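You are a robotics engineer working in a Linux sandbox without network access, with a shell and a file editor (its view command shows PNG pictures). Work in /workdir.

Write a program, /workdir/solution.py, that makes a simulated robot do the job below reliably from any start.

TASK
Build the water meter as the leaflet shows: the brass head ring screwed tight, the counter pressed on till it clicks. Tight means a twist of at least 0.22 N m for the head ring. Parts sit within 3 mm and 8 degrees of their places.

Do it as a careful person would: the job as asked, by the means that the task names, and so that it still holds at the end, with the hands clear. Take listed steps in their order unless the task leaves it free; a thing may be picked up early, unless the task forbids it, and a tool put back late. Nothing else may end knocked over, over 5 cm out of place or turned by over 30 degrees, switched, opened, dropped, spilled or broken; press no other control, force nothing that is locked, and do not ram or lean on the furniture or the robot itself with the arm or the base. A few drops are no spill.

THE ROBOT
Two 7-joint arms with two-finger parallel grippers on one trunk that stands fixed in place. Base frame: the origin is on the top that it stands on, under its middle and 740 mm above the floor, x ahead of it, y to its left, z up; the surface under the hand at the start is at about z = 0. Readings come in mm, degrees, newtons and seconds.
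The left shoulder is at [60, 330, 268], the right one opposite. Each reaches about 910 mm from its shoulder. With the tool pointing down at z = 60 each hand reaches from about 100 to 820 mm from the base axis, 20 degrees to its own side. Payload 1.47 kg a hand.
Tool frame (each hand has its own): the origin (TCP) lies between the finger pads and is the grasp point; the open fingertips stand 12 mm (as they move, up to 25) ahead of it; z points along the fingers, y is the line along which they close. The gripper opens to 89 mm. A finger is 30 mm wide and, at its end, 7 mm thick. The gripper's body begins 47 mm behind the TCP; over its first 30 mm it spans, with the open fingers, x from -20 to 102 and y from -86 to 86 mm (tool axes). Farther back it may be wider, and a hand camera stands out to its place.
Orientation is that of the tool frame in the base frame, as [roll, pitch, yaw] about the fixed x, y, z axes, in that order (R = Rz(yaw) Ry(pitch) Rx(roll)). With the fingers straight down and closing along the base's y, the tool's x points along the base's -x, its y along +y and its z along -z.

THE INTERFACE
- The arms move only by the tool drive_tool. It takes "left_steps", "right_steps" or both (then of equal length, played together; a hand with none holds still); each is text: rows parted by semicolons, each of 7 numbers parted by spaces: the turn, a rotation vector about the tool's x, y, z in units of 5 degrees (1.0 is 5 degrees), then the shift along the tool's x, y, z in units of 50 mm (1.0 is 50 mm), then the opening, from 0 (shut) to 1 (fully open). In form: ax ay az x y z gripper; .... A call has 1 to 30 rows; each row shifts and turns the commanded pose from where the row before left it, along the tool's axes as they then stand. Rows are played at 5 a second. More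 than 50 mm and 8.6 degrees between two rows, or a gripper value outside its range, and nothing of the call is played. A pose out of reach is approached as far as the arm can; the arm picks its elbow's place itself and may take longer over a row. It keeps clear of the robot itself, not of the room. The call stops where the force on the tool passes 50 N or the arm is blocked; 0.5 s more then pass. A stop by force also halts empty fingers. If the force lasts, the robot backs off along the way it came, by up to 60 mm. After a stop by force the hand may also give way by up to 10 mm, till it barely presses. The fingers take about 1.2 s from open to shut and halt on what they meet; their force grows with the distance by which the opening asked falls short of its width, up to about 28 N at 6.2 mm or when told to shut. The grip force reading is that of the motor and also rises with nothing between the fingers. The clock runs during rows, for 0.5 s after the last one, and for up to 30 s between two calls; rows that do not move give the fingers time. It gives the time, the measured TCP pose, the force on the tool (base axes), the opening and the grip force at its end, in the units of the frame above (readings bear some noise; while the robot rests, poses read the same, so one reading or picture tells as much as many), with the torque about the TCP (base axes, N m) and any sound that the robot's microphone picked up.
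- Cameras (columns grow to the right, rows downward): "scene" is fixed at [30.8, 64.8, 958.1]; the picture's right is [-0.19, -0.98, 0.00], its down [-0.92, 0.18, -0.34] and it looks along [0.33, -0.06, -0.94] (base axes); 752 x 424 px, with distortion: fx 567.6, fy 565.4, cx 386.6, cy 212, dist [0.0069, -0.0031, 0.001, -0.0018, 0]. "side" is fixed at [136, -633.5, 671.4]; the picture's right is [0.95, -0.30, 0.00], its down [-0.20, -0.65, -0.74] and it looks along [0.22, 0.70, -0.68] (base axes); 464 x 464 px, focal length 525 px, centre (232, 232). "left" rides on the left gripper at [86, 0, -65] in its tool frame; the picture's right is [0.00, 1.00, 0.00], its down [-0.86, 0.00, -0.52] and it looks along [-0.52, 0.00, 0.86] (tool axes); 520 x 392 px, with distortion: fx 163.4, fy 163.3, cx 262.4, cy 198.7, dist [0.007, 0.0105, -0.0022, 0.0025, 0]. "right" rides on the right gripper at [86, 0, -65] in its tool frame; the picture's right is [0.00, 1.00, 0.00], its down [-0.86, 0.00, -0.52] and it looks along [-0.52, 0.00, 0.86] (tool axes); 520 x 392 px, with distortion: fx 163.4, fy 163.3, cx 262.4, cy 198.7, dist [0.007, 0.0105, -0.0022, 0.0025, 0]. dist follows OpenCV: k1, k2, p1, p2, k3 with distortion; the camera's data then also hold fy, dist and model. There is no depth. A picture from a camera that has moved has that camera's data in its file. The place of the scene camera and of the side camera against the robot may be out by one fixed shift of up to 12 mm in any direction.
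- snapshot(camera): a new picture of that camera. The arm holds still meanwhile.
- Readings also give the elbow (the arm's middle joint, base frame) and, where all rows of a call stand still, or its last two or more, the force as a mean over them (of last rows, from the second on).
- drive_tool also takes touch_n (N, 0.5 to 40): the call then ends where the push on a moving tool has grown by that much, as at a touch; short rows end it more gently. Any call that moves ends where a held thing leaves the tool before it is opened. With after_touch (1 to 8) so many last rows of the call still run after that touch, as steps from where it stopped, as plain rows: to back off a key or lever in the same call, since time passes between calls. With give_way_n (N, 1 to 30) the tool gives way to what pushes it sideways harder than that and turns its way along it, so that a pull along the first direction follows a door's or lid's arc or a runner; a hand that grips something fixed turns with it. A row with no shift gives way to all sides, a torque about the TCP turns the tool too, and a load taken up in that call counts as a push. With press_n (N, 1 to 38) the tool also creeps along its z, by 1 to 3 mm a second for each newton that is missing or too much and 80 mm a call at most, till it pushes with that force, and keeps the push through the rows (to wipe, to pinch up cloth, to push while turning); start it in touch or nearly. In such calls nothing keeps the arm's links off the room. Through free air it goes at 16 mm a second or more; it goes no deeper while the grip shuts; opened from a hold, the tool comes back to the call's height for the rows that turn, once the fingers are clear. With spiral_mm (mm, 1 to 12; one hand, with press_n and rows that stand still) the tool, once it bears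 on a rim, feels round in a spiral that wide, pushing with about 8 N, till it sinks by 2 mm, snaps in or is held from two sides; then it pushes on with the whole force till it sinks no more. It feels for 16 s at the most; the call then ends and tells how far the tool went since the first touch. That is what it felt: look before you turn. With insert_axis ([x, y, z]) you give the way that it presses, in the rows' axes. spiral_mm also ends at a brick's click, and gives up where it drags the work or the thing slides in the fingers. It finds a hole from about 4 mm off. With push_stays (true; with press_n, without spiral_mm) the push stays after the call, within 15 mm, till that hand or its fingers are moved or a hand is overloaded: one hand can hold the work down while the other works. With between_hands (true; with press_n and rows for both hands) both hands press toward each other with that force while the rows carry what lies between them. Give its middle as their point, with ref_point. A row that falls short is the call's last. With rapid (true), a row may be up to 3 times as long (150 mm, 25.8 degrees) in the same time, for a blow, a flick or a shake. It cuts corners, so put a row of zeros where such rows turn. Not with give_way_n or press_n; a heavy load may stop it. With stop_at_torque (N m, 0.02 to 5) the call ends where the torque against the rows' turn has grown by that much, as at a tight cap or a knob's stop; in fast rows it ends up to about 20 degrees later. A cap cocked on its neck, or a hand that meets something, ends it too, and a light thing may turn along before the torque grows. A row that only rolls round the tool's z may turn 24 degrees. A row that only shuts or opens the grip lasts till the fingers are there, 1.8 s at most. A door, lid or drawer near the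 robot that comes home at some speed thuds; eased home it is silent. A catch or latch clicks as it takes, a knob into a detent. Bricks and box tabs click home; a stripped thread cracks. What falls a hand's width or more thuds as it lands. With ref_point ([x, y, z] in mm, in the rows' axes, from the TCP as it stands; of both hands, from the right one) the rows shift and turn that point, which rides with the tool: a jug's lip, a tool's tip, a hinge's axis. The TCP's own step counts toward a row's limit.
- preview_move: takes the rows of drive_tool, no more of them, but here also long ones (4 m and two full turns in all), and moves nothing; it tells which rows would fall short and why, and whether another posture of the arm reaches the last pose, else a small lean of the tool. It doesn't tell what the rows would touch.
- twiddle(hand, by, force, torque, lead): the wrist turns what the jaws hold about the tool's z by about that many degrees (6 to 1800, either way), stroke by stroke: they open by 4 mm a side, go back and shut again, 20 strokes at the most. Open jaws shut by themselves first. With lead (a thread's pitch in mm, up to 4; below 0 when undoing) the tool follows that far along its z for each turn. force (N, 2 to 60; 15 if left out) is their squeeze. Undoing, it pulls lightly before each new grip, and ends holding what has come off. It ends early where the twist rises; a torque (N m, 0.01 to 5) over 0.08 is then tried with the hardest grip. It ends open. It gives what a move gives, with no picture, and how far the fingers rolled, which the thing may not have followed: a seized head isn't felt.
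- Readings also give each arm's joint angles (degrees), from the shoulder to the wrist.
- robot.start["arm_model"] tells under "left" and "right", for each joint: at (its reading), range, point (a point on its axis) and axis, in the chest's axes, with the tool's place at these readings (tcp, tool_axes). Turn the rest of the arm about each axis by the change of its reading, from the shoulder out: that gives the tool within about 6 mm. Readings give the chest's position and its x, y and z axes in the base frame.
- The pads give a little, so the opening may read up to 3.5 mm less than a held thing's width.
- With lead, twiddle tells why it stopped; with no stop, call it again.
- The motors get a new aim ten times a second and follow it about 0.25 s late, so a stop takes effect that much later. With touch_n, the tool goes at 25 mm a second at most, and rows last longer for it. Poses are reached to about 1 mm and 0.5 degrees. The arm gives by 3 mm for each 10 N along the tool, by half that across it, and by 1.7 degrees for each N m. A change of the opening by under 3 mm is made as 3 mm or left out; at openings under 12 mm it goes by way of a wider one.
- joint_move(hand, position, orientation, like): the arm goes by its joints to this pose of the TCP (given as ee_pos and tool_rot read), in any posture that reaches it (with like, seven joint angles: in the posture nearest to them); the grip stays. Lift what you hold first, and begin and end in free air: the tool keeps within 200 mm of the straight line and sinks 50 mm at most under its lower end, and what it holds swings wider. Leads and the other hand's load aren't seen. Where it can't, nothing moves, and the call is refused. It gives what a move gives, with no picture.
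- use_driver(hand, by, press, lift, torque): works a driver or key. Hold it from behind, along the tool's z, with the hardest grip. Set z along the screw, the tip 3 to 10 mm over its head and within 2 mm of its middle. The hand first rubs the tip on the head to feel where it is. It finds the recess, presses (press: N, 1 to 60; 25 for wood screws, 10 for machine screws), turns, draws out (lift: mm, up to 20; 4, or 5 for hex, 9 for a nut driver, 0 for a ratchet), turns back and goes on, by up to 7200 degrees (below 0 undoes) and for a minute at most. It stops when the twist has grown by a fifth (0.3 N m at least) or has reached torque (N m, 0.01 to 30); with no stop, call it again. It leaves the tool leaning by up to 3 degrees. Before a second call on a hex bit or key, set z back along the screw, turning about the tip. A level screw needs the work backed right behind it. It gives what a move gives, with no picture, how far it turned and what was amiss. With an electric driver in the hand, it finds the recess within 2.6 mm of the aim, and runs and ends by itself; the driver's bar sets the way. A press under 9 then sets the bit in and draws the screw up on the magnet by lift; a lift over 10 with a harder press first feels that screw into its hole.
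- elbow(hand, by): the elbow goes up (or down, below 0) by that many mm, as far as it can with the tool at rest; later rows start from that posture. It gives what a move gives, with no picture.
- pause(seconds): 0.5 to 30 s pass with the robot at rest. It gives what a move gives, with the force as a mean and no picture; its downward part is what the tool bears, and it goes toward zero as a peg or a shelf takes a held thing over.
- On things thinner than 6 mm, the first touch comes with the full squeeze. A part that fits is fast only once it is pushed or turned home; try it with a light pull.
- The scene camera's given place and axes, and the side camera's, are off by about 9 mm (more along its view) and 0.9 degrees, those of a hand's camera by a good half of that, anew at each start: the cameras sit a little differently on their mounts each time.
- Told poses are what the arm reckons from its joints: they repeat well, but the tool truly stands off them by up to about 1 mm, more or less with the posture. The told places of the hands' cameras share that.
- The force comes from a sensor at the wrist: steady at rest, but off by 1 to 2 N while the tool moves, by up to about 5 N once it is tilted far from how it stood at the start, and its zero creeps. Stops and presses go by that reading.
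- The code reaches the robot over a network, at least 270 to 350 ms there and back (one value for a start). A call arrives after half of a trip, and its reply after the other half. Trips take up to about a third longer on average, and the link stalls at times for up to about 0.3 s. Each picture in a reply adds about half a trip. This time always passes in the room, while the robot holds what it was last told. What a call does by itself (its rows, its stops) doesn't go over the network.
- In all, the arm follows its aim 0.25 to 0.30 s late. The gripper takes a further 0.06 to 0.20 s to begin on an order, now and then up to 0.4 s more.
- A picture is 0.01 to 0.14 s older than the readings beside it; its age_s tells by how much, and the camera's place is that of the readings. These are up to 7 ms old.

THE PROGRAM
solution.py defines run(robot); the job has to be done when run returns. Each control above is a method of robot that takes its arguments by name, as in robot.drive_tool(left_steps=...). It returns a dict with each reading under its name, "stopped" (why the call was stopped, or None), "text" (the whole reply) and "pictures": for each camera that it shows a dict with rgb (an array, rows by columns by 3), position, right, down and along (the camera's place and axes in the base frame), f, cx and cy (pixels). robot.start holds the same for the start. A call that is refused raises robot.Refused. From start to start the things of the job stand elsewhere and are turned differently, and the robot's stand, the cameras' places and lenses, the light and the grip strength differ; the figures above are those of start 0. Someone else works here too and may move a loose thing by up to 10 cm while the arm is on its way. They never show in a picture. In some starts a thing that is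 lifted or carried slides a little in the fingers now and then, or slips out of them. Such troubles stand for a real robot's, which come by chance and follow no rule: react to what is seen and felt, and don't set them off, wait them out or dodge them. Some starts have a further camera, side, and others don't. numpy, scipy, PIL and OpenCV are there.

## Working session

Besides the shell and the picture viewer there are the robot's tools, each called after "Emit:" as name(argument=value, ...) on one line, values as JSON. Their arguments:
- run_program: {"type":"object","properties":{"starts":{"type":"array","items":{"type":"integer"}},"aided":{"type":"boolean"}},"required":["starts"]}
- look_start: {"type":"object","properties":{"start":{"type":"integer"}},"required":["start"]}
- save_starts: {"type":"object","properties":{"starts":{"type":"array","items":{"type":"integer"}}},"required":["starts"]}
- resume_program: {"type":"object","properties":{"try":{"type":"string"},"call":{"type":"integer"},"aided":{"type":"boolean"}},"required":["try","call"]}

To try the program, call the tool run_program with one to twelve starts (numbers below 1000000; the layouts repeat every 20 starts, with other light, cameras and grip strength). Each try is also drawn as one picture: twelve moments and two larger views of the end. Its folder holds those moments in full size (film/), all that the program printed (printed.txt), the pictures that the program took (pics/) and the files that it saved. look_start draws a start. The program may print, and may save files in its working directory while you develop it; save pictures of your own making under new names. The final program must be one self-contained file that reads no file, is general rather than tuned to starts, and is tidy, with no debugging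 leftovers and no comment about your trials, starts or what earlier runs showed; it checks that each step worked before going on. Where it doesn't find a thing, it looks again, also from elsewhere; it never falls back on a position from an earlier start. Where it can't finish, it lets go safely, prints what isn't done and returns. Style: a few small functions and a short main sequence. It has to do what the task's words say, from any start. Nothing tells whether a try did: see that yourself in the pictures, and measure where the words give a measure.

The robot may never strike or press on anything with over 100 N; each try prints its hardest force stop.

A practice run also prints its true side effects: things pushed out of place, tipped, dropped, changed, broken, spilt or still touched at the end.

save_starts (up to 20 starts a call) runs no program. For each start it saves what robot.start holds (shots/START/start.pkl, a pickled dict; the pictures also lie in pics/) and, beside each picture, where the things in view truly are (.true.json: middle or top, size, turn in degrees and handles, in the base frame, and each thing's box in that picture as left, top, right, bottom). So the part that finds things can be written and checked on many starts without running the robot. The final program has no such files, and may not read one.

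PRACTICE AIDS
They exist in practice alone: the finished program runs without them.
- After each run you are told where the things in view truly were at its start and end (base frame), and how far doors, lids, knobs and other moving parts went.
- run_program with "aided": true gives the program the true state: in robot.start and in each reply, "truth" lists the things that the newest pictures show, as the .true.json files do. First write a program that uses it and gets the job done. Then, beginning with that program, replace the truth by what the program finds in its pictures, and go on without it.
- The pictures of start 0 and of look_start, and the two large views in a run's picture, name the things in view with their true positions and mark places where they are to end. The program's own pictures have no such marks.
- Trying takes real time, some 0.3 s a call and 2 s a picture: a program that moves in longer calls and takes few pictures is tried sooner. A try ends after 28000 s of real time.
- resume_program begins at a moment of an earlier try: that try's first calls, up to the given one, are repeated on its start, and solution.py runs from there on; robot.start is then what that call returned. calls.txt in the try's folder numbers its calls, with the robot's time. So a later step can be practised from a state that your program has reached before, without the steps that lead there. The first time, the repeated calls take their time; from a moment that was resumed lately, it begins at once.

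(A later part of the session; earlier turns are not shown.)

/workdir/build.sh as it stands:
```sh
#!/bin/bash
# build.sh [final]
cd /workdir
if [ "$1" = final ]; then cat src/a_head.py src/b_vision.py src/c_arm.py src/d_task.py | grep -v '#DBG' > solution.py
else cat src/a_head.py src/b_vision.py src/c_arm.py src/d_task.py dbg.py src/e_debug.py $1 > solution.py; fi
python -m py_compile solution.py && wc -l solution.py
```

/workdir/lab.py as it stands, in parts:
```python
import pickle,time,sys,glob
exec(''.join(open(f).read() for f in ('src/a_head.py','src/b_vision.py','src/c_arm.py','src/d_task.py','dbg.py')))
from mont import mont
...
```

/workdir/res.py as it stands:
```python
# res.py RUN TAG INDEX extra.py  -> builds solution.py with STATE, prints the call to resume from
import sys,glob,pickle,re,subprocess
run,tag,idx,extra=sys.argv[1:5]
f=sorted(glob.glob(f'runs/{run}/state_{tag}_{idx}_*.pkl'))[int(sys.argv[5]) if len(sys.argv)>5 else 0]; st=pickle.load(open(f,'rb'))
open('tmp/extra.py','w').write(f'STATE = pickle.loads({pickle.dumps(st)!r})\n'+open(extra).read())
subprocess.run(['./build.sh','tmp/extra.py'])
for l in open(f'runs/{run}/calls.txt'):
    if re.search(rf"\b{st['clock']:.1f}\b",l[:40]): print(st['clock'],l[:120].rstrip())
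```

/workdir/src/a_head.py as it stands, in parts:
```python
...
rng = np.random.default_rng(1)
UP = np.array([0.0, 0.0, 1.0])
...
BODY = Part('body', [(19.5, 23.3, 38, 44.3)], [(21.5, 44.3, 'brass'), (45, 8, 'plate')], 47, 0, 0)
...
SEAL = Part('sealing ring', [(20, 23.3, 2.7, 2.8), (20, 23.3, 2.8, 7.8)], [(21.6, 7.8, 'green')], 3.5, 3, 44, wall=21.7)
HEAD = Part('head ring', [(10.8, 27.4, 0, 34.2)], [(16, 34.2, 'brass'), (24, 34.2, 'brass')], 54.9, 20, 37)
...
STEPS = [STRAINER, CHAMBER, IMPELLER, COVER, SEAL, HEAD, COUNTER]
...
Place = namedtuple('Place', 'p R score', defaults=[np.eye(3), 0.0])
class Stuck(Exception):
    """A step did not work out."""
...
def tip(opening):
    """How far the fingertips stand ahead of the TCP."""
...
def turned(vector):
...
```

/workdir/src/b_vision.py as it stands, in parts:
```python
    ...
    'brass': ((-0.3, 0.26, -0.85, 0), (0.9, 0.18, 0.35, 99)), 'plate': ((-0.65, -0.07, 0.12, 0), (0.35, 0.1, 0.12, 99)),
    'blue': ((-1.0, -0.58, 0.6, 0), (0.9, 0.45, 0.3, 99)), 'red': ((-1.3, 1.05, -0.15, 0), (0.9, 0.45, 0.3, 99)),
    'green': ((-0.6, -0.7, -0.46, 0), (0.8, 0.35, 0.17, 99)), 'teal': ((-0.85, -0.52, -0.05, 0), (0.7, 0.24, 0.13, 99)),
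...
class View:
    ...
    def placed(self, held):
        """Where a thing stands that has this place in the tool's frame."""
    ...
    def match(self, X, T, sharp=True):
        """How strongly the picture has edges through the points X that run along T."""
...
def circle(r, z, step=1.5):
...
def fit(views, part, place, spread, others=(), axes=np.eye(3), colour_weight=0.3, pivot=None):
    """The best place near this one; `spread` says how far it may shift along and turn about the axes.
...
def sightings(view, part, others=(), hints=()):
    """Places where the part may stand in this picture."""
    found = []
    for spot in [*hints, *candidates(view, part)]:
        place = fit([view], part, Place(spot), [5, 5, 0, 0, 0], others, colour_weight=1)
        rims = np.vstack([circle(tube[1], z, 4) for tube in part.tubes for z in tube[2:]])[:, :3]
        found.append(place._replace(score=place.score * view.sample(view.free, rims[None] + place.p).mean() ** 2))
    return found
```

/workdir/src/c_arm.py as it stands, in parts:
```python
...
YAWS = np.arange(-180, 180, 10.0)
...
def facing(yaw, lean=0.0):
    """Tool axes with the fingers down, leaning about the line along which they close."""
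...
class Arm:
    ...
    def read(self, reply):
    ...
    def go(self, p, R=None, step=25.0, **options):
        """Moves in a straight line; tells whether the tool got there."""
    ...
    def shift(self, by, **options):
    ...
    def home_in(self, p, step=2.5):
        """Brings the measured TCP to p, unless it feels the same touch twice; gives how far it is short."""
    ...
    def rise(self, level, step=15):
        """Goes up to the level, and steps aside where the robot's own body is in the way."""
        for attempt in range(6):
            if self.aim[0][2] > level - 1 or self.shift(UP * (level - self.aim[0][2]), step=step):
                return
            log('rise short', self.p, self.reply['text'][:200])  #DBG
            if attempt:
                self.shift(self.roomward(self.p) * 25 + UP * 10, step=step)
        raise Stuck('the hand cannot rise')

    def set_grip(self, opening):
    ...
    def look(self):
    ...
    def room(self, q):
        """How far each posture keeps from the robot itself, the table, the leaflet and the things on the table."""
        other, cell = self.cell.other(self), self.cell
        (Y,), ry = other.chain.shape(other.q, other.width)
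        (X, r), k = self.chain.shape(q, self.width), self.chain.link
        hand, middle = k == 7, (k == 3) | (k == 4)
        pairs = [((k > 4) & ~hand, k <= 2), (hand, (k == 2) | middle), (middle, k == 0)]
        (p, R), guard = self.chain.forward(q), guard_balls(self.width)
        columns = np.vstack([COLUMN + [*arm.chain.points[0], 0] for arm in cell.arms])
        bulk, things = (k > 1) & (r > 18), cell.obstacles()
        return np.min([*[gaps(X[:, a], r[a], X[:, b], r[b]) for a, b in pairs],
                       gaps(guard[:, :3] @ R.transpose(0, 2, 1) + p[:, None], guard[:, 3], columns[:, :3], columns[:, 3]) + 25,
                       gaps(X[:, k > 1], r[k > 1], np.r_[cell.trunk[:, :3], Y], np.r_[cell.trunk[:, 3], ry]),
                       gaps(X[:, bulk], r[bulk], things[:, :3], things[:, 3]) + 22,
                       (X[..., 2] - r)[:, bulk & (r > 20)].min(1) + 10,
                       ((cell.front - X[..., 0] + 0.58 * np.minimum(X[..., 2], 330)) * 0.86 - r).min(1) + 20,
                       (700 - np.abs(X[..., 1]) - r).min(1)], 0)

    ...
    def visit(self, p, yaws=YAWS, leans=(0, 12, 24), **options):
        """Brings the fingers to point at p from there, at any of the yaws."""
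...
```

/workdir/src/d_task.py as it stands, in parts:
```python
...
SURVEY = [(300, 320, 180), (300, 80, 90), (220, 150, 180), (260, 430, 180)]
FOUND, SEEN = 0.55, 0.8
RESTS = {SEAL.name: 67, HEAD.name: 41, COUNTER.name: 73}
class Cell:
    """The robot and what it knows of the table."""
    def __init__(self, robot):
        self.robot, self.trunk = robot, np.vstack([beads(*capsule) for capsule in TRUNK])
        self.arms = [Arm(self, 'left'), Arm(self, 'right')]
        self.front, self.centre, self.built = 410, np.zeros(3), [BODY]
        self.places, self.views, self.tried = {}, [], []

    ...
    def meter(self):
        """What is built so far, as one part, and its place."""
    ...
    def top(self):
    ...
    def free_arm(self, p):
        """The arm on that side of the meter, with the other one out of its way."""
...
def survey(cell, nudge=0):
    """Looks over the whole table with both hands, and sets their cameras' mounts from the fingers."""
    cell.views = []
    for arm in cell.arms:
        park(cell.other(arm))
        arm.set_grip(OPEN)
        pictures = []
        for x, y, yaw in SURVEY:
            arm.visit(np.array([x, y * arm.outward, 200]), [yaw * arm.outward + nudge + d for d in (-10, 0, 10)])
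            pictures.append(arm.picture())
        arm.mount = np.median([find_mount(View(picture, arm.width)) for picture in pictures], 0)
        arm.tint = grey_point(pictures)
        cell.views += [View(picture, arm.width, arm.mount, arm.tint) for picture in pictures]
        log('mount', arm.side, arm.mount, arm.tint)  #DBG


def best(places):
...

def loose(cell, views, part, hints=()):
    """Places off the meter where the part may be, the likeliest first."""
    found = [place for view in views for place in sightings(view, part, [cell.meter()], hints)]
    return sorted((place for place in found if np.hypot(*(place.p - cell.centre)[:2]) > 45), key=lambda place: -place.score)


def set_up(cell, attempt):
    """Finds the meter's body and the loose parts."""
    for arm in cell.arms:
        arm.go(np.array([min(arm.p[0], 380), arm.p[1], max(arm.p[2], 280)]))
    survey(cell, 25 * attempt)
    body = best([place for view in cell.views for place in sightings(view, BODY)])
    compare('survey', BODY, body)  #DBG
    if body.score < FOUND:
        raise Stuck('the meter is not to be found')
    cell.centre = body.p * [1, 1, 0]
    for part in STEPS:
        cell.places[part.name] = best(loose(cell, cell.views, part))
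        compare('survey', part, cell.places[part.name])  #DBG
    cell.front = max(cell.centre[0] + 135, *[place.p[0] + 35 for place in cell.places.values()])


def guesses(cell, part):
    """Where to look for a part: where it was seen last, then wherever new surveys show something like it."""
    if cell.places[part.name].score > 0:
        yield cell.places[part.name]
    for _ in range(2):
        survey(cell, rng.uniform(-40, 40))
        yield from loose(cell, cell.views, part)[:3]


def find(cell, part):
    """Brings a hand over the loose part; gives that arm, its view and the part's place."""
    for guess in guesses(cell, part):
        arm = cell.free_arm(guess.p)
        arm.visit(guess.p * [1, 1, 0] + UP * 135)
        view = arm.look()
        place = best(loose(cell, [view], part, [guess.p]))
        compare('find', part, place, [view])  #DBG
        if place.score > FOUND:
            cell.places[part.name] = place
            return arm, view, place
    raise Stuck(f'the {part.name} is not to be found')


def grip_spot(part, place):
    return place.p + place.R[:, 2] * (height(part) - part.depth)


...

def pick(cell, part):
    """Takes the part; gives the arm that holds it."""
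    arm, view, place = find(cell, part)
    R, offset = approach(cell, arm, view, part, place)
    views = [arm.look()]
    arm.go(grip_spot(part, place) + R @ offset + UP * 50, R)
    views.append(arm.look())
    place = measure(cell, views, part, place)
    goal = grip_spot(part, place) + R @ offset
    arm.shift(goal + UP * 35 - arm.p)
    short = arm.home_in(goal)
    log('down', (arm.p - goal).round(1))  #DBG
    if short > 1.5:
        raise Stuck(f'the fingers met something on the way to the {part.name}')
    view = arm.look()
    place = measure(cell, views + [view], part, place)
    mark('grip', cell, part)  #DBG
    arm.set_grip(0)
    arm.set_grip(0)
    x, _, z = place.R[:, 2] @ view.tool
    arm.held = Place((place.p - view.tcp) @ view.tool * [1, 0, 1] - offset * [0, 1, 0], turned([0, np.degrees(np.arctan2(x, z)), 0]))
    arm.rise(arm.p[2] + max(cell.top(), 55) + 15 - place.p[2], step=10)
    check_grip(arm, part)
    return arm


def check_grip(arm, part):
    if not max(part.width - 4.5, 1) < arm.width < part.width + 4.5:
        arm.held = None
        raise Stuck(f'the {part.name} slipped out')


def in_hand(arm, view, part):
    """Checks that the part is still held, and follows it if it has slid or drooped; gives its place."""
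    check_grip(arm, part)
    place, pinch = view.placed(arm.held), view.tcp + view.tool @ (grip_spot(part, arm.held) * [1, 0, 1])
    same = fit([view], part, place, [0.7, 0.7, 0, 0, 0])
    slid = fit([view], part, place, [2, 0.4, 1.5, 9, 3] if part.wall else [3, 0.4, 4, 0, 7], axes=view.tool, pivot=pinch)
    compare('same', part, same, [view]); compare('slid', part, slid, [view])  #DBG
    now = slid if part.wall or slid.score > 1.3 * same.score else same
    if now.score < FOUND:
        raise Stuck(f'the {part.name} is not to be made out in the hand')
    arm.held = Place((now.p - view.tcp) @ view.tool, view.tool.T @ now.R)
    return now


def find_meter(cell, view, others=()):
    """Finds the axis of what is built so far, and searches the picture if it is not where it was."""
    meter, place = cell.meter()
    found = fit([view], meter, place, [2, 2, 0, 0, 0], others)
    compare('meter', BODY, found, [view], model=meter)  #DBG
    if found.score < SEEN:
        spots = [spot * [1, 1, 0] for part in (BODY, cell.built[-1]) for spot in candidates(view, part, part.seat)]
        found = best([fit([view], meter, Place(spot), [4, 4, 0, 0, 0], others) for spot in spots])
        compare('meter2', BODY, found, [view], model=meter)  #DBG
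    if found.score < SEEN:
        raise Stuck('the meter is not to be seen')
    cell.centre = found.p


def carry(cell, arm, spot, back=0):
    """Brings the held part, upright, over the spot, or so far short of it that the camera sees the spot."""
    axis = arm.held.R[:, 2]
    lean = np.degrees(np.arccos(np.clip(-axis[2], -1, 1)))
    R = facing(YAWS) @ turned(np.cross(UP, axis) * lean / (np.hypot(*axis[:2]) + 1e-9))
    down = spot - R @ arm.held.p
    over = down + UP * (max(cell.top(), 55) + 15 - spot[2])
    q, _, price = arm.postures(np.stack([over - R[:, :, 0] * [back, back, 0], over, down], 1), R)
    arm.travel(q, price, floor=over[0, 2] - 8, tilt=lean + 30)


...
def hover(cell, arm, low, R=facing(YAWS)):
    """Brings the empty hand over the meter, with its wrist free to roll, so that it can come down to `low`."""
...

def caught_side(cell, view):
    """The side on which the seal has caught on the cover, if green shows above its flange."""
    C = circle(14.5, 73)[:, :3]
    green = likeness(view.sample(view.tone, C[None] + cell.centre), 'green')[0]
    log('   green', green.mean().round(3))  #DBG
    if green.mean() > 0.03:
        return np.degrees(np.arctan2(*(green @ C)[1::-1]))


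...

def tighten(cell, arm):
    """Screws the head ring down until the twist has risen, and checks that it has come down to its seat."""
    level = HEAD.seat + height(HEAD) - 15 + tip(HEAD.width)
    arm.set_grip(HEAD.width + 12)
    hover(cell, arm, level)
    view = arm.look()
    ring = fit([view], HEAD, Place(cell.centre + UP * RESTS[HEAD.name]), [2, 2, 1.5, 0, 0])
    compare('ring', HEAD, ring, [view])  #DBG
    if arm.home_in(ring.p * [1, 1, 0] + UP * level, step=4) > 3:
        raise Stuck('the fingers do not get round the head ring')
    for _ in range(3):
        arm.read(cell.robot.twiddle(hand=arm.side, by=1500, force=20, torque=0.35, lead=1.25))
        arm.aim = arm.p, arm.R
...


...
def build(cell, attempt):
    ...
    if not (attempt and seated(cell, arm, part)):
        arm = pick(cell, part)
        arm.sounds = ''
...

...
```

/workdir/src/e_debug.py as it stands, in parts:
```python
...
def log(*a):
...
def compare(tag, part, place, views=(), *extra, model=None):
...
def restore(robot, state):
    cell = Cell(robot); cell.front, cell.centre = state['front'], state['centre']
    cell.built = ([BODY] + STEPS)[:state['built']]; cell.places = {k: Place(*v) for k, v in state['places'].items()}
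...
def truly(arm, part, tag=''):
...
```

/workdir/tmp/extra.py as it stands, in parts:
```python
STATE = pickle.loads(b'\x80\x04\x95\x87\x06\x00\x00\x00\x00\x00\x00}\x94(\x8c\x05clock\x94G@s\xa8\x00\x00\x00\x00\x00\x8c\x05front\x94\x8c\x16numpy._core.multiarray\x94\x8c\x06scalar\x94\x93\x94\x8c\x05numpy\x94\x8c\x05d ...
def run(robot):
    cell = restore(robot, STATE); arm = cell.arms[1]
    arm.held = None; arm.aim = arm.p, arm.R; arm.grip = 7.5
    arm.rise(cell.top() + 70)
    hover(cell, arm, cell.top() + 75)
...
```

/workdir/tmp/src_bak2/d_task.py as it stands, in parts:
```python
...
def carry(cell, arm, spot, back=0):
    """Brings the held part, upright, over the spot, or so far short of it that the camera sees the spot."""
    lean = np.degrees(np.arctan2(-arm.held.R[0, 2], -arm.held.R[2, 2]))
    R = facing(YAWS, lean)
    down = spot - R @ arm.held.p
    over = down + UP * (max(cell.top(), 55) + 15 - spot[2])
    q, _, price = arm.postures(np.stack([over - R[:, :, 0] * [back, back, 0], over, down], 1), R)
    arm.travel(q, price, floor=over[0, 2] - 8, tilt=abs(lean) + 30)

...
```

```bash
cd /workdir; cat > ed.py <<'E'
V,A,T,H='src/b_vision.py','src/c_arm.py','src/d_task.py','src/a_head.py'
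def sub(f,a,b):
    s=open(f).read(); assert s.count(a)==1,(f,a,s.count(a)); open(f,'w').write(s.replace(a,b))
def swap(f,first,nxt,new):
    s=open(f).read(); assert s.count(first)==1,(first,s.count(first)); i=s.index(first); j=s.index(nxt,i+1) if nxt else len(s)
    open(f,'w').write(s[:i]+new+s[j:])
E
python - <<'E'
from ed import *
sub(V,"'red': ((-1.3, 1.05, -0.15, 0), (0.9, 0.45, 0.3, 99))","'red': ((-1.5, 1.05, 0.1, 0), (0.9, 0.42, 0.4, 99))")
sub(V,"[5, 5, 0, 0, 0], others, colour_weight=1)","[5, 5, 0, 0, 0], others, colour_weight=0.7)")
sub(A,"(700 - np.abs(X[..., 1]) - r).min(1)], 0)","(cell.half_width - np.abs(X[..., 1] - cell.centre[1]) - r).min(1)], 0)")
sub(T,"self.front, self.centre, self.built = 410, np.zeros(3), [BODY]","self.front, self.half_width, self.centre, self.built = 410, 630, np.zeros(3), [BODY]")
sub(T,"FOUND, SEEN = 0.55, 0.8","FOUND, SEEN = 0.7, 0.8")
swap(T,"def loose(","def grip_spot(",'''def loose(cell, views, part, hints=()):
    """Places where the part may be, other than those of the meter and the other parts; the likeliest first."""
    taken = [(cell.centre, 45)] + [(place.p, 20) for name, place in cell.places.items() if name != part.name]
    found = [place for view in views for place in sightings(view, part, [cell.meter()], hints)
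             if all(np.hypot(*(place.p - spot)[:2]) > radius for spot, radius in taken)]
    return sorted(found, key=lambda place: -place.score)


def set_up(cell, attempt):
    """Finds the meter's body and the loose parts, and from them the space between the leaflet and the side walls."""
    for arm in cell.arms:
        arm.go(np.array([min(arm.p[0], 380), arm.p[1], max(arm.p[2], 280)]))
    views = survey(cell, 25 * attempt)
    body = best([place for view in views for place in sightings(view, BODY)])
    compare('survey', BODY, body)  #DBG
    if body.score < FOUND:
        raise Stuck('the meter is not to be found')
    cell.centre, cell.half_width = body.p * [1, 1, 0], 840
    for part in reversed(STEPS):
        cell.places[part.name] = best(loose(cell, views, part))
        compare('survey', part, cell.places[part.name])  #DBG
    cell.front = max(cell.centre[0] + 135, *[place.p[0] + 35 for place in cell.places.values()])


def guesses(cell, part, attempt):
    """Where to look for a part: where it was seen last, then wherever new surveys show something like it."""
    if cell.places[part.name].score > 0 and attempt not in (2, 4):
        yield cell.places[part.name]
    for _ in range(2):
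        yield from loose(cell, survey(cell, rng.uniform(-40, 40)), part)[:3]


def find(cell, part, attempt):
    """Brings a hand over the loose part; gives that arm, its view and the part's place."""
    for guess in guesses(cell, part, attempt):
        arm = cell.free_arm(guess.p)
        with suppress(Stuck):
            arm.visit(guess.p * [1, 1, 0] + UP * 135)
        view = arm.look()
        place = best([place for place in loose(cell, [view], part, [guess.p]) if np.linalg.norm(place.p - guess.p) < 130])
        compare('find', part, place, [view])  #DBG
        if place.score > FOUND:
            cell.places[part.name] = place
            return arm, view, place
    raise Stuck(f'the {part.name} is not to be found')


''')
sub(T,"self.places, self.views, self.tried = {}, [], []","self.places, self.tried = {}, []")
sub(T,"    cell.views = []\n","    views = []\n")
sub(T,"        cell.views += [View","        views += [View")
sub(T,"arm.mount, arm.tint)  #DBG\n","arm.mount, arm.tint)  #DBG\n    return views\n")
sub(T,"def pick(cell, part):","def pick(cell, part, attempt):")
sub(T,"find(cell, part)\n","find(cell, part, attempt)\n")
sub(T,"arm = pick(cell, part)","arm = pick(cell, part, attempt)")
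swap(T,"def check_grip(","def find_meter(",'''def check_grip(arm, part):
    if arm.width < 1:
        arm.held = None
        raise Stuck(f'the {part.name} slipped out')
    if abs(arm.width - part.width) > 4.5:
        raise Stuck(f'the {part.name} is not gripped as it should be')


def in_hand(arm, view, part):
    """Checks that the part is still held, and follows it if it has slid; gives its place."""
    check_grip(arm, part)
    place, pinch = view.placed(arm.held), view.tcp + view.tool @ (grip_spot(part, arm.held) * [1, 0, 1])
    same = fit([view], part, place, [0.7, 0.7, 0, 0, 0])
    slid = fit([view], part, place, [3, 0.4, 4, 9 * bool(part.wall), 7], axes=view.tool, pivot=pinch)
    compare('same', part, same, [view]); compare('slid', part, slid, [view])  #DBG
    now = slid if slid.score > 1.3 * same.score else same
    if now.score < 0.5 or (part.wall and now is slid):
        raise Stuck(f'the {part.name} has shifted in the fingers')
    arm.held = Place((now.p - view.tcp) @ view.tool, view.tool.T @ now.R)
    return now


''')
sub(T,'''    axis = arm.held.R[:, 2]
    lean = np.degrees(np.arccos(np.clip(-axis[2], -1, 1)))
    R = facing(YAWS) @ turned(np.cross(UP, axis) * lean / (np.hypot(*axis[:2]) + 1e-9))
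''','''    lean = np.degrees(np.arctan2(-arm.held.R[0, 2], -arm.held.R[2, 2]))
    R = facing(YAWS, lean)
''')
sub(T,"tilt=lean + 30","tilt=abs(lean) + 30")
swap(T,"def caught_side(","def tighten(",'''def in_place(cell, views, part):
    """How well the pictures show the part on its seat."""
    place = fit(views, part, Place(cell.centre + UP * part.seat), [1, 1, 1.5, 0, 0], [cell.meter()], colour_weight=1)
    compare('seated', part, place, views)  #DBG
    return place.score


def caught(cell, views):
    """The best fit of a seal that hangs aslant on the cover's flange."""
    slants = [(way, turned(np.cross(way, UP) * 27)) for way in circle(1, 0)[:, :3]]
    return best([fit(views, SEAL, Place(cell.centre - 3 * way + UP * 63 - 4 * R[:, 2], R), [1, 1, 0.7, 3, 3],
                     [cell.meter()], colour_weight=1) for way, R in slants])


def unhook(cell, arm, seal):
    """Levels the caught seal with one finger, while the other pushes it from behind to the middle, where it drops."""
    side = np.degrees(np.arctan2(-seal.R[1, 2], -seal.R[0, 2]))
    way = turned(UP * side)[:, 0]
    arm.set_grip(44)
    R = hover(cell, arm, 92, turned(np.cross(way, UP) * 6) @ facing(side + np.array([90, -90])))
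    start = cell.centre - 10 * way + UP * 67.5 - R[:, 2] * tip(44)
    arm.shift(start + UP * 20 - arm.p)
    arm.home_in(start, step=1.5)
    truly(arm, SEAL, 'level')  #DBG
    arm.shift(9 * way, step=1)
    truly(arm, SEAL, 'pushed')  #DBG
    arm.rise(cell.top() + 70)


def settle_seal(cell, arm):
    """Looks at the seal from two sides and frees it if it has caught; tells whether it is on the meter."""
    for _ in range(3):
        R = hover(cell, arm, cell.top() + 75)
        views = [arm.look()]
        hover(cell, arm, cell.top() + 75, turned(np.outer(range(120, 250, 20), UP)) @ R)
        views.append(arm.look())
        level, seal = in_place(cell, views, SEAL), caught(cell, views)
        compare('caught', SEAL, seal, views)  #DBG
        if seal.score < max(0.5, level):
            return level > 0.3
        unhook(cell, arm, seal)
    return True


def seated(cell, arm, part):
    """Looks down on the meter and tells whether the part is in its place."""
    if part is SEAL:
        return settle_seal(cell, arm)
    arm.shift(-arm.R[:, 0] * [40, 40, 0])
    return in_place(cell, [arm.look()], part) > 0.3


''')
sub(T,'''    view = arm.look()
    ring = fit([view], HEAD, ring, [1, 1, 3, 0, 0])
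    compare('tight', HEAD, ring, [view])  #DBG
''','')
sub(T,", and checks that it has come down to its seat","")
sub(T,"        arm = pick(cell, part, attempt)\n","        if attempt and part is HEAD:\n            settle_seal(cell, arm)\n        arm = pick(cell, part, attempt)\n")
sub('src/e_debug.py',"cell = Cell(robot); cell.front,","cell = Cell(robot); cell.half_width = 840; cell.front,")
sub(A,"log('rise short', self.p, self.reply['text'][:200])","if attempt: log('rise short', self.p)")
E
cat > x.py <<'E'
def run(robot):
    cell = restore(robot, STATE); arm = cell.arms[1]
    arm.held = None; arm.aim = arm.p, arm.R; arm.grip = 7.5
    arm.rise(cell.top() + 70)
    log('seated', seated(cell, arm, SEAL))
E
python res.py 056_start1 lower 4 x.py; awk '$2>478 && $2<492' runs/056_start1/calls.txt
```

```text
1092 solution.py
473.2 280 473.2 s pause
283 479.3 s drive_tool
284 480.7 s pause
285 482.0 s pause
286 482.3 s snapshot
287 484.0 s drive_tool
288 485.7 s drive_tool
289 486.9 s drive_tool
290 488.3 s pause
291 488.6 s snapshot
292 490.7 s drive_tool
```

Emit:
resume_program(try="056_start1", call=291, aided=true)

```text
start 1: the program ran to its end; ended at 541 s after 31 calls; force stops 5, the hardest at 68 N; side effects: none; picture: runs/057_start1/film.png
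truly, at the start (base frame, mm): water meter body middle [256.0, 232.0, 22.0], turned 167.0 degrees; strainer basket middle [62.0, 460.0, 17.0], turned -57.0 degrees; measuring chamber middle [290.0, 374.0, 26.0], turned -134.0 degrees; impeller middle [182.0, 406.0, 29.0], turned 47.0 degrees; chamber cover middle [411.0, 353.0, 13.0], turned 132.0 degrees; sealing ring middle [220.0, 9.0, 9.0], turned 20.0 degrees; head ring middle [299.0, -141.0, 22.0], turned 161.0 degrees; counter middle [377.0, -123.0, 17.0], turned 27.0 degrees; water meter leaflet middle [562.0, 254.0, 133.0], turned -93.0 degrees; meter head tray middle [289.0, -55.0, 6.0], turned -81.0 degrees; meter insert tray middle [270.0, 470.0, 6.0], turned -90.0 degrees
truly, at the end (base frame, mm): water meter body middle [256.0, 232.0, 22.0], turned 167.0 degrees; strainer basket middle [256.0, 232.0, 37.0], turned 162.0 degrees; measuring chamber middle [256.0, 232.0, 42.0], turned 175.0 degrees; impeller middle [255.0, 232.0, 50.0], turned -53.0 degrees; chamber cover middle [255.0, 232.0, 70.0], turned 152.0 degrees; sealing ring middle [256.0, 233.0, 48.0], turned 118.0 degrees; head ring middle [299.0, -141.0, 22.0], turned 161.0 degrees; counter middle [377.0, -123.0, 17.0], turned 27.0 degrees; meter insert tray middle [270.0, 470.0, 6.0], turned -90.0 degrees; water meter leaflet middle [562.0, 254.0, 133.0], turned -93.0 degrees; meter head tray middle [289.0, -55.0, 6.0], turned -81.0 degrees
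```

```bash
cd /workdir; cat runs/057*/log.txt | cut -c1-170
```

```text
v002 seated sealing r  q 0.57 p [258.8 230.1  48.3] t 0 err [ 3.8 -0.9 -9.8] tt 25
v002 caught sealing r  q 1.22 p [256.  233.5  60.5] t 28 err [0.1 0.9 2. ] tt 25
   * 512.9 right [251.2 220.   95.1] w 44.0 F [-0.1, -0.4, -0.3] "stopped in row 14 (right hand): touch
   true level ([256.0, 233.0, 48.0], [44.0, 52.0], 0) tcp [250.3 220.5  91.5] w 44.0 0.0
   true pushed ([256.0, 233.0, 48.0], [44.0, 52.0], 0) tcp [255.  228.5  91.2] w 44.0 0.0
v004 seated sealing r  q 0.89 p [256.1 233.9  44.6] t 0 err [0.1 0.9 0.5] tt 0
v004 caught sealing r  q 0.42 p [254.6 229.5  58. ] t 28 err [ 0.4 -3.2 13.5] tt 0
seated True
```

```bash
cd /workdir; ./build.sh; cat > sm.py <<'E'
import sys,glob,re,collections
mins=collections.defaultdict(list)
for pat in sys.argv[1:]:
  for d in sorted(glob.glob(f'runs/{pat}*'),key=lambda s:int(s.split('start')[1])):
    L=open(d+'/log.txt').read().split('\n'); out=[]; cnt=collections.Counter()
    for i,l in enumerate(L):
        l=re.sub(' +',' ',l)
        m=re.match(r'(v\d+) (find|level|same|meter|seated|ring|counter|survey|caught) ?(\S+).*? q ([\d.-]+)',l)
        if m: mins[m[2],m[3]].append((float(m[4]),d.split('start')[1]+m[1]))
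        if l.startswith('STUCK'): out.append(f'L{i+1} '+l[6:])
        elif 'passed its limit' in l or 'blocked' in l or 'thud' in l or 'crack' in l: out.append(f'L{i+1}'+re.sub(r' F \[.*?\]','',l)[:130])
        elif 'left the tool' in l and not re.search(r'w (7|[0-9]{2})\.',l): out.append(f'L{i+1}'+l.split(' F ')[0]+' LEFT')
        elif 'true level' in l: out.append(f'L{i+1} unhook')
        elif re.match(r'v\d+ tilted',l): out.append(f'L{i+1} '+l[:90])
        for k in ('refused','no route','rise short','it sank','meter2'):
            if k in l: cnt[k]+=1
        if 'fingers rolled' in l: cnt['roll']+=int(float(re.search(r"rolled': ([\d.-]+)",l)[1]))
    print('##',d[5:],dict(cnt)); [print('  ',o) for o in out]
for tag in ('survey','find','level','same','meter','seated'):
    print(tag,' '.join(f"{p[:5]} {min(v)[0]}@{min(v)[1]}" for (t,p),v in mins.items() if t==tag))
E
```

```text
1086 solution.py
```

Emit:
run_program(starts=[2,4,6,7,8,9,10,12], aided=true)

```text
start 2: the program ran to its end; ended at 641 s after 325 calls; force stops 0; side effects: none; picture: runs/058_start2/film.png
truly, at the start (base frame, mm): water meter body middle [267.0, -64.0, 22.0], turned 94.0 degrees; strainer basket middle [271.0, 210.0, 22.0], turned 70.0 degrees; measuring chamber middle [317.0, 77.0, 26.0], turned -71.0 degrees; impeller middle [91.0, 98.0, 24.0], turned 140.0 degrees; chamber cover middle [409.0, 134.0, 18.0], turned -121.0 degrees; sealing ring middle [271.0, -258.0, 9.0], turned -96.0 degrees; head ring middle [382.0, -360.0, 22.0], turned -116.0 degrees; counter middle [343.0, -245.0, 17.0], turned -22.0 degrees; water meter leaflet middle [578.0, 21.0, 133.0], turned -85.0 degrees; meter insert tray middle [320.0, 170.0, 6.0], turned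 -90.0 degrees; meter head tray middle [313.0, -318.0, 6.0], turned -96.0 degrees
truly, at the end (base frame, mm): water meter body middle [267.0, -64.0, 22.0], turned 94.0 degrees; strainer basket middle [268.0, -64.0, 36.0], turned 25.0 degrees; measuring chamber middle [268.0, -64.0, 42.0], turned -77.0 degrees; impeller middle [267.0, -64.0, 50.0], turned -88.0 degrees; chamber cover middle [268.0, -64.0, 70.0], turned -121.0 degrees; sealing ring middle [268.0, -64.0, 48.0], turned -23.0 degrees; head ring middle [267.0, -64.0, 54.0], turned -176.0 degrees; counter middle [268.0, -64.0, 83.0], turned 138.0 degrees; meter head tray middle [313.0, -318.0, 6.0], turned -96.0 degrees; meter insert tray middle [320.0, 170.0, 6.0], turned -90.0 degrees
The meter is built.

start 4: the program ran to its end; ended at 964 s after 518 calls; force stops 0; side effects: none; picture: runs/058_start4/film.png
truly, at the start (base frame, mm): water meter body middle [267.0, -13.0, 22.0], turned -165.0 degrees; strainer basket middle [181.0, 300.0, 22.0], turned 56.0 degrees; measuring chamber middle [275.0, 214.0, 26.0], turned -22.0 degrees; impeller middle [-20.0, 202.0, 24.0], turned 165.0 degrees; chamber cover middle [300.0, 124.0, 18.0], turned -112.0 degrees; sealing ring middle [36.0, -222.0, 4.0], turned 47.0 degrees; head ring middle [333.0, -210.0, 22.0], turned 38.0 degrees; counter middle [253.0, -361.0, 17.0], turned 31.0 degrees; water meter leaflet middle [513.0, -85.0, 133.0], turned -93.0 degrees; meter head tray middle [280.0, -281.0, 6.0], turned -91.0 degrees; meter insert tray middle [245.0, 213.0, 6.0], turned -89.0 degrees
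truly, at the end (base frame, mm): water meter body middle [267.0, -14.0, 22.0], turned -164.0 degrees; strainer basket middle [267.0, -14.0, 36.0], turned -152.0 degrees; measuring chamber middle [267.0, -14.0, 42.0], turned -119.0 degrees; impeller middle [268.0, -14.0, 50.0], turned -162.0 degrees; chamber cover middle [267.0, -15.0, 70.0], turned 171.0 degrees; sealing ring middle [268.0, -14.0, 48.0], turned -47.0 degrees; head ring middle [267.0, -14.0, 54.0], turned 84.0 degrees; counter middle [267.0, -15.0, 83.0], turned 91.0 degrees; meter head tray middle [280.0, -281.0, 6.0], turned -91.0 degrees; meter insert tray middle [245.0, 213.0, 6.0], turned -89.0 degrees
Setback: the arm finds no way.
Setback: the arm finds no way.
The meter is built.

start 6: the program ran to its end; ended at 680 s after 366 calls; force stops 0; side effects: none; picture: runs/058_start6/film.png
truly, at the start (base frame, mm): water meter body middle [200.0, -50.0, 22.0], turned -172.0 degrees; strainer basket middle [38.0, 195.0, 17.0], turned -140.0 degrees; measuring chamber middle [302.0, 303.0, 26.0], turned 110.0 degrees; impeller middle [231.0, 215.0, 29.0], turned 13.0 degrees; chamber cover middle [337.0, 213.0, 18.0], turned -166.0 degrees; sealing ring middle [34.0, -219.0, 4.0], turned -31.0 degrees; head ring middle [321.0, -209.0, 22.0], turned -88.0 degrees; counter middle [217.0, -174.0, 17.0], turned 136.0 degrees; water meter leaflet middle [572.0, 12.0, 133.0], turned -89.0 degrees; meter insert tray middle [295.0, 206.0, 6.0], turned -83.0 degrees; meter head tray middle [278.0, -260.0, 6.0], turned -88.0 degrees
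truly, at the end (base frame, mm): water meter body middle [200.0, -50.0, 22.0], turned -172.0 degrees; strainer basket middle [200.0, -49.0, 36.0], turned -104.0 degrees; measuring chamber middle [200.0, -49.0, 42.0], turned 59.0 degrees; impeller middle [200.0, -49.0, 50.0], turned 3.0 degrees; chamber cover middle [199.0, -49.0, 70.0], turned -137.0 degrees; head ring middle [200.0, -50.0, 54.0], turned -85.0 degrees; counter middle [199.0, -49.0, 83.0], turned 178.0 degrees; meter head tray middle [278.0, -260.0, 6.0], turned -88.0 degrees; meter insert tray middle [295.0, 206.0, 6.0], turned -83.0 degrees
The meter is built.

start 7: the program ran to its end; ended at 651 s after 341 calls; force stops 0; side effects: none; picture: runs/058_start7/film.png
truly, at the start (base frame, mm): water meter body middle [237.0, -16.0, 22.0], turned -165.0 degrees; strainer basket middle [66.0, 159.0, 17.0], turned 66.0 degrees; measuring chamber middle [409.0, 270.0, 26.0], turned 180.0 degrees; impeller middle [135.0, 155.0, 24.0], turned -84.0 degrees; chamber cover middle [421.0, 189.0, 18.0], turned 83.0 degrees; sealing ring middle [238.0, -233.0, 9.0], turned -108.0 degrees; head ring middle [397.0, -273.0, 22.0], turned -100.0 degrees; counter middle [345.0, -377.0, 17.0], turned -166.0 degrees; meter insert tray middle [330.0, 209.0, 6.0], turned -86.0 degrees; water meter leaflet middle [601.0, 75.0, 133.0], turned -93.0 degrees; meter head tray middle [323.0, -285.0, 6.0], turned -73.0 degrees
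truly, at the end (base frame, mm): water meter body middle [237.0, -16.0, 22.0], turned -165.0 degrees; strainer basket middle [237.0, -17.0, 36.0], turned 106.0 degrees; measuring chamber middle [236.0, -17.0, 42.0], turned 150.0 degrees; impeller middle [236.0, -17.0, 50.0], turned -74.0 degrees; chamber cover middle [237.0, -16.0, 70.0], turned 83.0 degrees; sealing ring middle [237.0, -16.0, 48.0], turned -177.0 degrees; head ring middle [237.0, -16.0, 54.0], turned -102.0 degrees; counter middle [237.0, -16.0, 83.0], turned -65.0 degrees; meter head tray middle [324.0, -285.0, 6.0], turned -73.0 degrees; meter insert tray middle [330.0, 209.0, 6.0], turned -86.0 degrees
The meter is built.

start 8: the program ran to its end; ended at 672 s after 362 calls; force stops 0; side effects: none; picture: runs/058_start8/film.png
truly, at the start (base frame, mm): water meter body middle [363.0, -23.0, 22.0], turned 136.0 degrees; strainer basket middle [192.0, 197.0, 17.0], turned 6.0 degrees; measuring chamber middle [357.0, 264.0, 26.0], turned -149.0 degrees; impeller middle [274.0, 244.0, 29.0], turned 39.0 degrees; chamber cover middle [424.0, 144.0, 18.0], turned -119.0 degrees; sealing ring middle [211.0, -253.0, 9.0], turned -120.0 degrees; head ring middle [365.0, -311.0, 22.0], turned 111.0 degrees; counter middle [301.0, -395.0, 17.0], turned 92.0 degrees; water meter leaflet middle [613.0, 59.0, 133.0], turned -92.0 degrees; meter insert tray middle [351.0, 245.0, 6.0], turned -92.0 degrees; meter head tray middle [297.0, -299.0, 6.0], turned -79.0 degrees
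truly, at the end (base frame, mm): water meter body middle [362.0, -24.0, 22.0], turned 136.0 degrees; strainer basket middle [362.0, -25.0, 36.0], turned -54.0 degrees; measuring chamber middle [362.0, -25.0, 42.0], turned -147.0 degrees; impeller middle [361.0, -25.0, 50.0], turned 61.0 degrees; chamber cover middle [362.0, -24.0, 70.0], turned -134.0 degrees; sealing ring middle [362.0, -24.0, 48.0], turned 159.0 degrees; head ring middle [362.0, -24.0, 54.0], turned 157.0 degrees; counter middle [362.0, -24.0, 83.0], turned -179.0 degrees; meter head tray middle [297.0, -299.0, 6.0], turned -79.0 degrees; meter insert tray middle [351.0, 245.0, 6.0], turned -92.0 degrees
Setback: the measuring chamber has moved.
The meter is built.

start 9: the program ran to its end; ended at 694 s after 368 calls; force stops 0; side effects: none; picture: runs/058_start9/film.png
truly, at the start (base frame, mm): water meter body middle [262.0, -160.0, 22.0], turned -179.0 degrees; strainer basket middle [81.0, 108.0, 17.0], turned 79.0 degrees; measuring chamber middle [220.0, 69.0, 26.0], turned 15.0 degrees; impeller middle [173.0, 37.0, 29.0], turned 81.0 degrees; chamber cover middle [284.0, 15.0, 18.0], turned -132.0 degrees; sealing ring middle [56.0, -421.0, 4.0], turned 45.0 degrees; head ring middle [297.0, -463.0, 22.0], turned 103.0 degrees; counter middle [246.0, -379.0, 17.0], turned -112.0 degrees; water meter leaflet middle [515.0, -164.0, 133.0], turned -89.0 degrees; meter insert tray middle [210.0, 39.0, 6.0], turned -90.0 degrees
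truly, at the end (base frame, mm): water meter body middle [262.0, -160.0, 22.0], turned -179.0 degrees; strainer basket middle [262.0, -161.0, 36.0], turned -121.0 degrees; measuring chamber middle [261.0, -160.0, 42.0], turned 35.0 degrees; impeller middle [261.0, -160.0, 50.0], turned 90.0 degrees; chamber cover middle [262.0, -160.0, 70.0], turned -41.0 degrees; sealing ring middle [262.0, -160.0, 48.0], turned 84.0 degrees; head ring middle [262.0, -160.0, 54.0], turned -169.0 degrees; counter middle [262.0, -160.0, 83.0], turned 31.0 degrees; meter head tray middle [237.0, -449.0, 6.0], turned -95.0 degrees; water meter leaflet middle [515.0, -164.0, 133.0], turned -89.0 degrees
Setback: the chamber cover slipped out.
The meter is built.

start 10: the program ran to its end; ended at 675 s after 338 calls; force stops 0; side effects: none; picture: runs/058_start10/film.png
truly, at the start (base frame, mm): water meter body middle [279.0, -126.0, 22.0], turned 33.0 degrees; strainer basket middle [112.0, 89.0, 17.0], turned -54.0 degrees; measuring chamber middle [345.0, 196.0, 26.0], turned -2.0 degrees; impeller middle [266.0, 161.0, 29.0], turned -161.0 degrees; chamber cover middle [430.0, 51.0, 18.0], turned 33.0 degrees; sealing ring middle [162.0, -324.0, 4.0], turned 46.0 degrees; head ring middle [417.0, -473.0, 22.0], turned -58.0 degrees; counter middle [310.0, -351.0, 17.0], turned 67.0 degrees; water meter leaflet middle [592.0, -17.0, 133.0], turned -92.0 degrees; meter insert tray middle [336.0, 146.0, 6.0], turned -85.0 degrees; meter head tray middle [346.0, -391.0, 6.0], turned -84.0 degrees
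truly, at the end (base frame, mm): water meter body middle [279.0, -126.0, 22.0], turned 33.0 degrees; strainer basket middle [278.0, -126.0, 36.0], turned -151.0 degrees; measuring chamber middle [278.0, -127.0, 42.0], turned -65.0 degrees; impeller middle [278.0, -127.0, 50.0], turned 149.0 degrees; chamber cover middle [279.0, -126.0, 70.0], turned 34.0 degrees; sealing ring middle [279.0, -126.0, 48.0], turned 0.0 degrees; head ring middle [279.0, -126.0, 54.0], turned -94.0 degrees; counter middle [279.0, -126.0, 83.0], turned 97.0 degrees; meter head tray middle [346.0, -391.0, 6.0], turned -84.0 degrees; meter insert tray middle [336.0, 146.0, 6.0], turned -85.0 degrees
The meter is built.

start 12: the program ran to its end; ended at 780 s after 388 calls; force stops 0; side effects: none; picture: runs/058_start12/film.png
truly, at the start (base frame, mm): water meter body middle [293.0, -172.0, 22.0], turned -113.0 degrees; strainer basket middle [271.0, 190.0, 22.0], turned 39.0 degrees; measuring chamber middle [301.0, 28.0, 26.0], turned 113.0 degrees; impeller middle [264.0, 112.0, 29.0], turned -14.0 degrees; chamber cover middle [412.0, 52.0, 18.0], turned 50.0 degrees; sealing ring middle [145.0, -434.0, 4.0], turned -143.0 degrees; head ring middle [388.0, -381.0, 22.0], turned -172.0 degrees; counter middle [343.0, -462.0, 17.0], turned -13.0 degrees; meter insert tray middle [327.0, 82.0, 6.0], turned -100.0 degrees; meter head tray middle [320.0, -410.0, 6.0], turned -90.0 degrees; water meter leaflet middle [624.0, -251.0, 133.0], turned -90.0 degrees
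truly, at the end (base frame, mm): water meter body middle [292.0, -171.0, 22.0], turned -118.0 degrees; strainer basket middle [291.0, -171.0, 36.0], turned -26.0 degrees; measuring chamber middle [291.0, -170.0, 42.0], turned 98.0 degrees; impeller middle [291.0, -171.0, 50.0], turned -47.0 degrees; chamber cover middle [291.0, -170.0, 70.0], turned 78.0 degrees; sealing ring middle [292.0, -171.0, 48.0], turned -145.0 degrees; head ring middle [292.0, -171.0, 54.0], turned 167.0 degrees; counter middle [291.0, -170.0, 83.0], turned 87.0 degrees; meter head tray middle [320.0, -410.0, 6.0], turned -90.0 degrees; water meter leaflet middle [624.0, -251.0, 133.0], turned -90.0 degrees
The meter is built.
```

```bash
cd /workdir; python sm.py 058
```

```text
## 058_start2 {'it sank': 3, 'roll': 1090}
## 058_start4 {'it sank': 1, 'roll': 1060, 'no route': 5, 'refused': 16}
   L141 the arm finds no way
   L163 the arm finds no way
## 058_start6 {'refused': 1, 'it sank': 3, 'roll': 1041}
   L103 unhook
## 058_start7 {'it sank': 2, 'roll': 1153}
## 058_start8 {'roll': 1050, 'it sank': 1}
   L33 the measuring chamber has moved
## 058_start9 {'roll': 1090, 'it sank': 1}
   L72 * 272.5 left [ 237. -132.1 128.1] w 0.0 LEFT
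   L73 the chamber cover slipped out
## 058_start10 {'it sank': 2, 'roll': 1120}
## 058_start12 {'it sank': 3, 'roll': 1271}
   L102 unhook
   L106 unhook
survey body 1.16@6v000 count 2.43@12v000 head 2.22@12v000 seali 1.13@9v000 chamb 1.62@8v000 impel 1.2@4v000 measu 1.32@7v000 strai 1.16@6v000
find strai 1.47@6v001 measu 1.01@10v007 impel 0.95@8v017 chamb 0.98@6v019 seali 1.79@2v025 head 1.57@8v036 count 1.92@2v039
level strai 1.51@6v003 measu 0.69@8v009 impel 1.28@6v016 chamb 1.63@9v022 seali 1.54@9v034 head 1.72@12v039 count 2.09@2v042
same strai 1.33@10v005 measu 1.48@2v011 impel 1.04@8v021 chamb 0.96@4v023 seali 1.06@12v029 head 2.0@12v040 count 0.95@9v049
meter body 0.87@4v037
seated strai 0.63@6v006 measu 0.08@8v010 impel 0.34@6v018 chamb 0.22@9v024 seali 0.55@12v031 head 2.02@12v041 count 0.02@4v044
```

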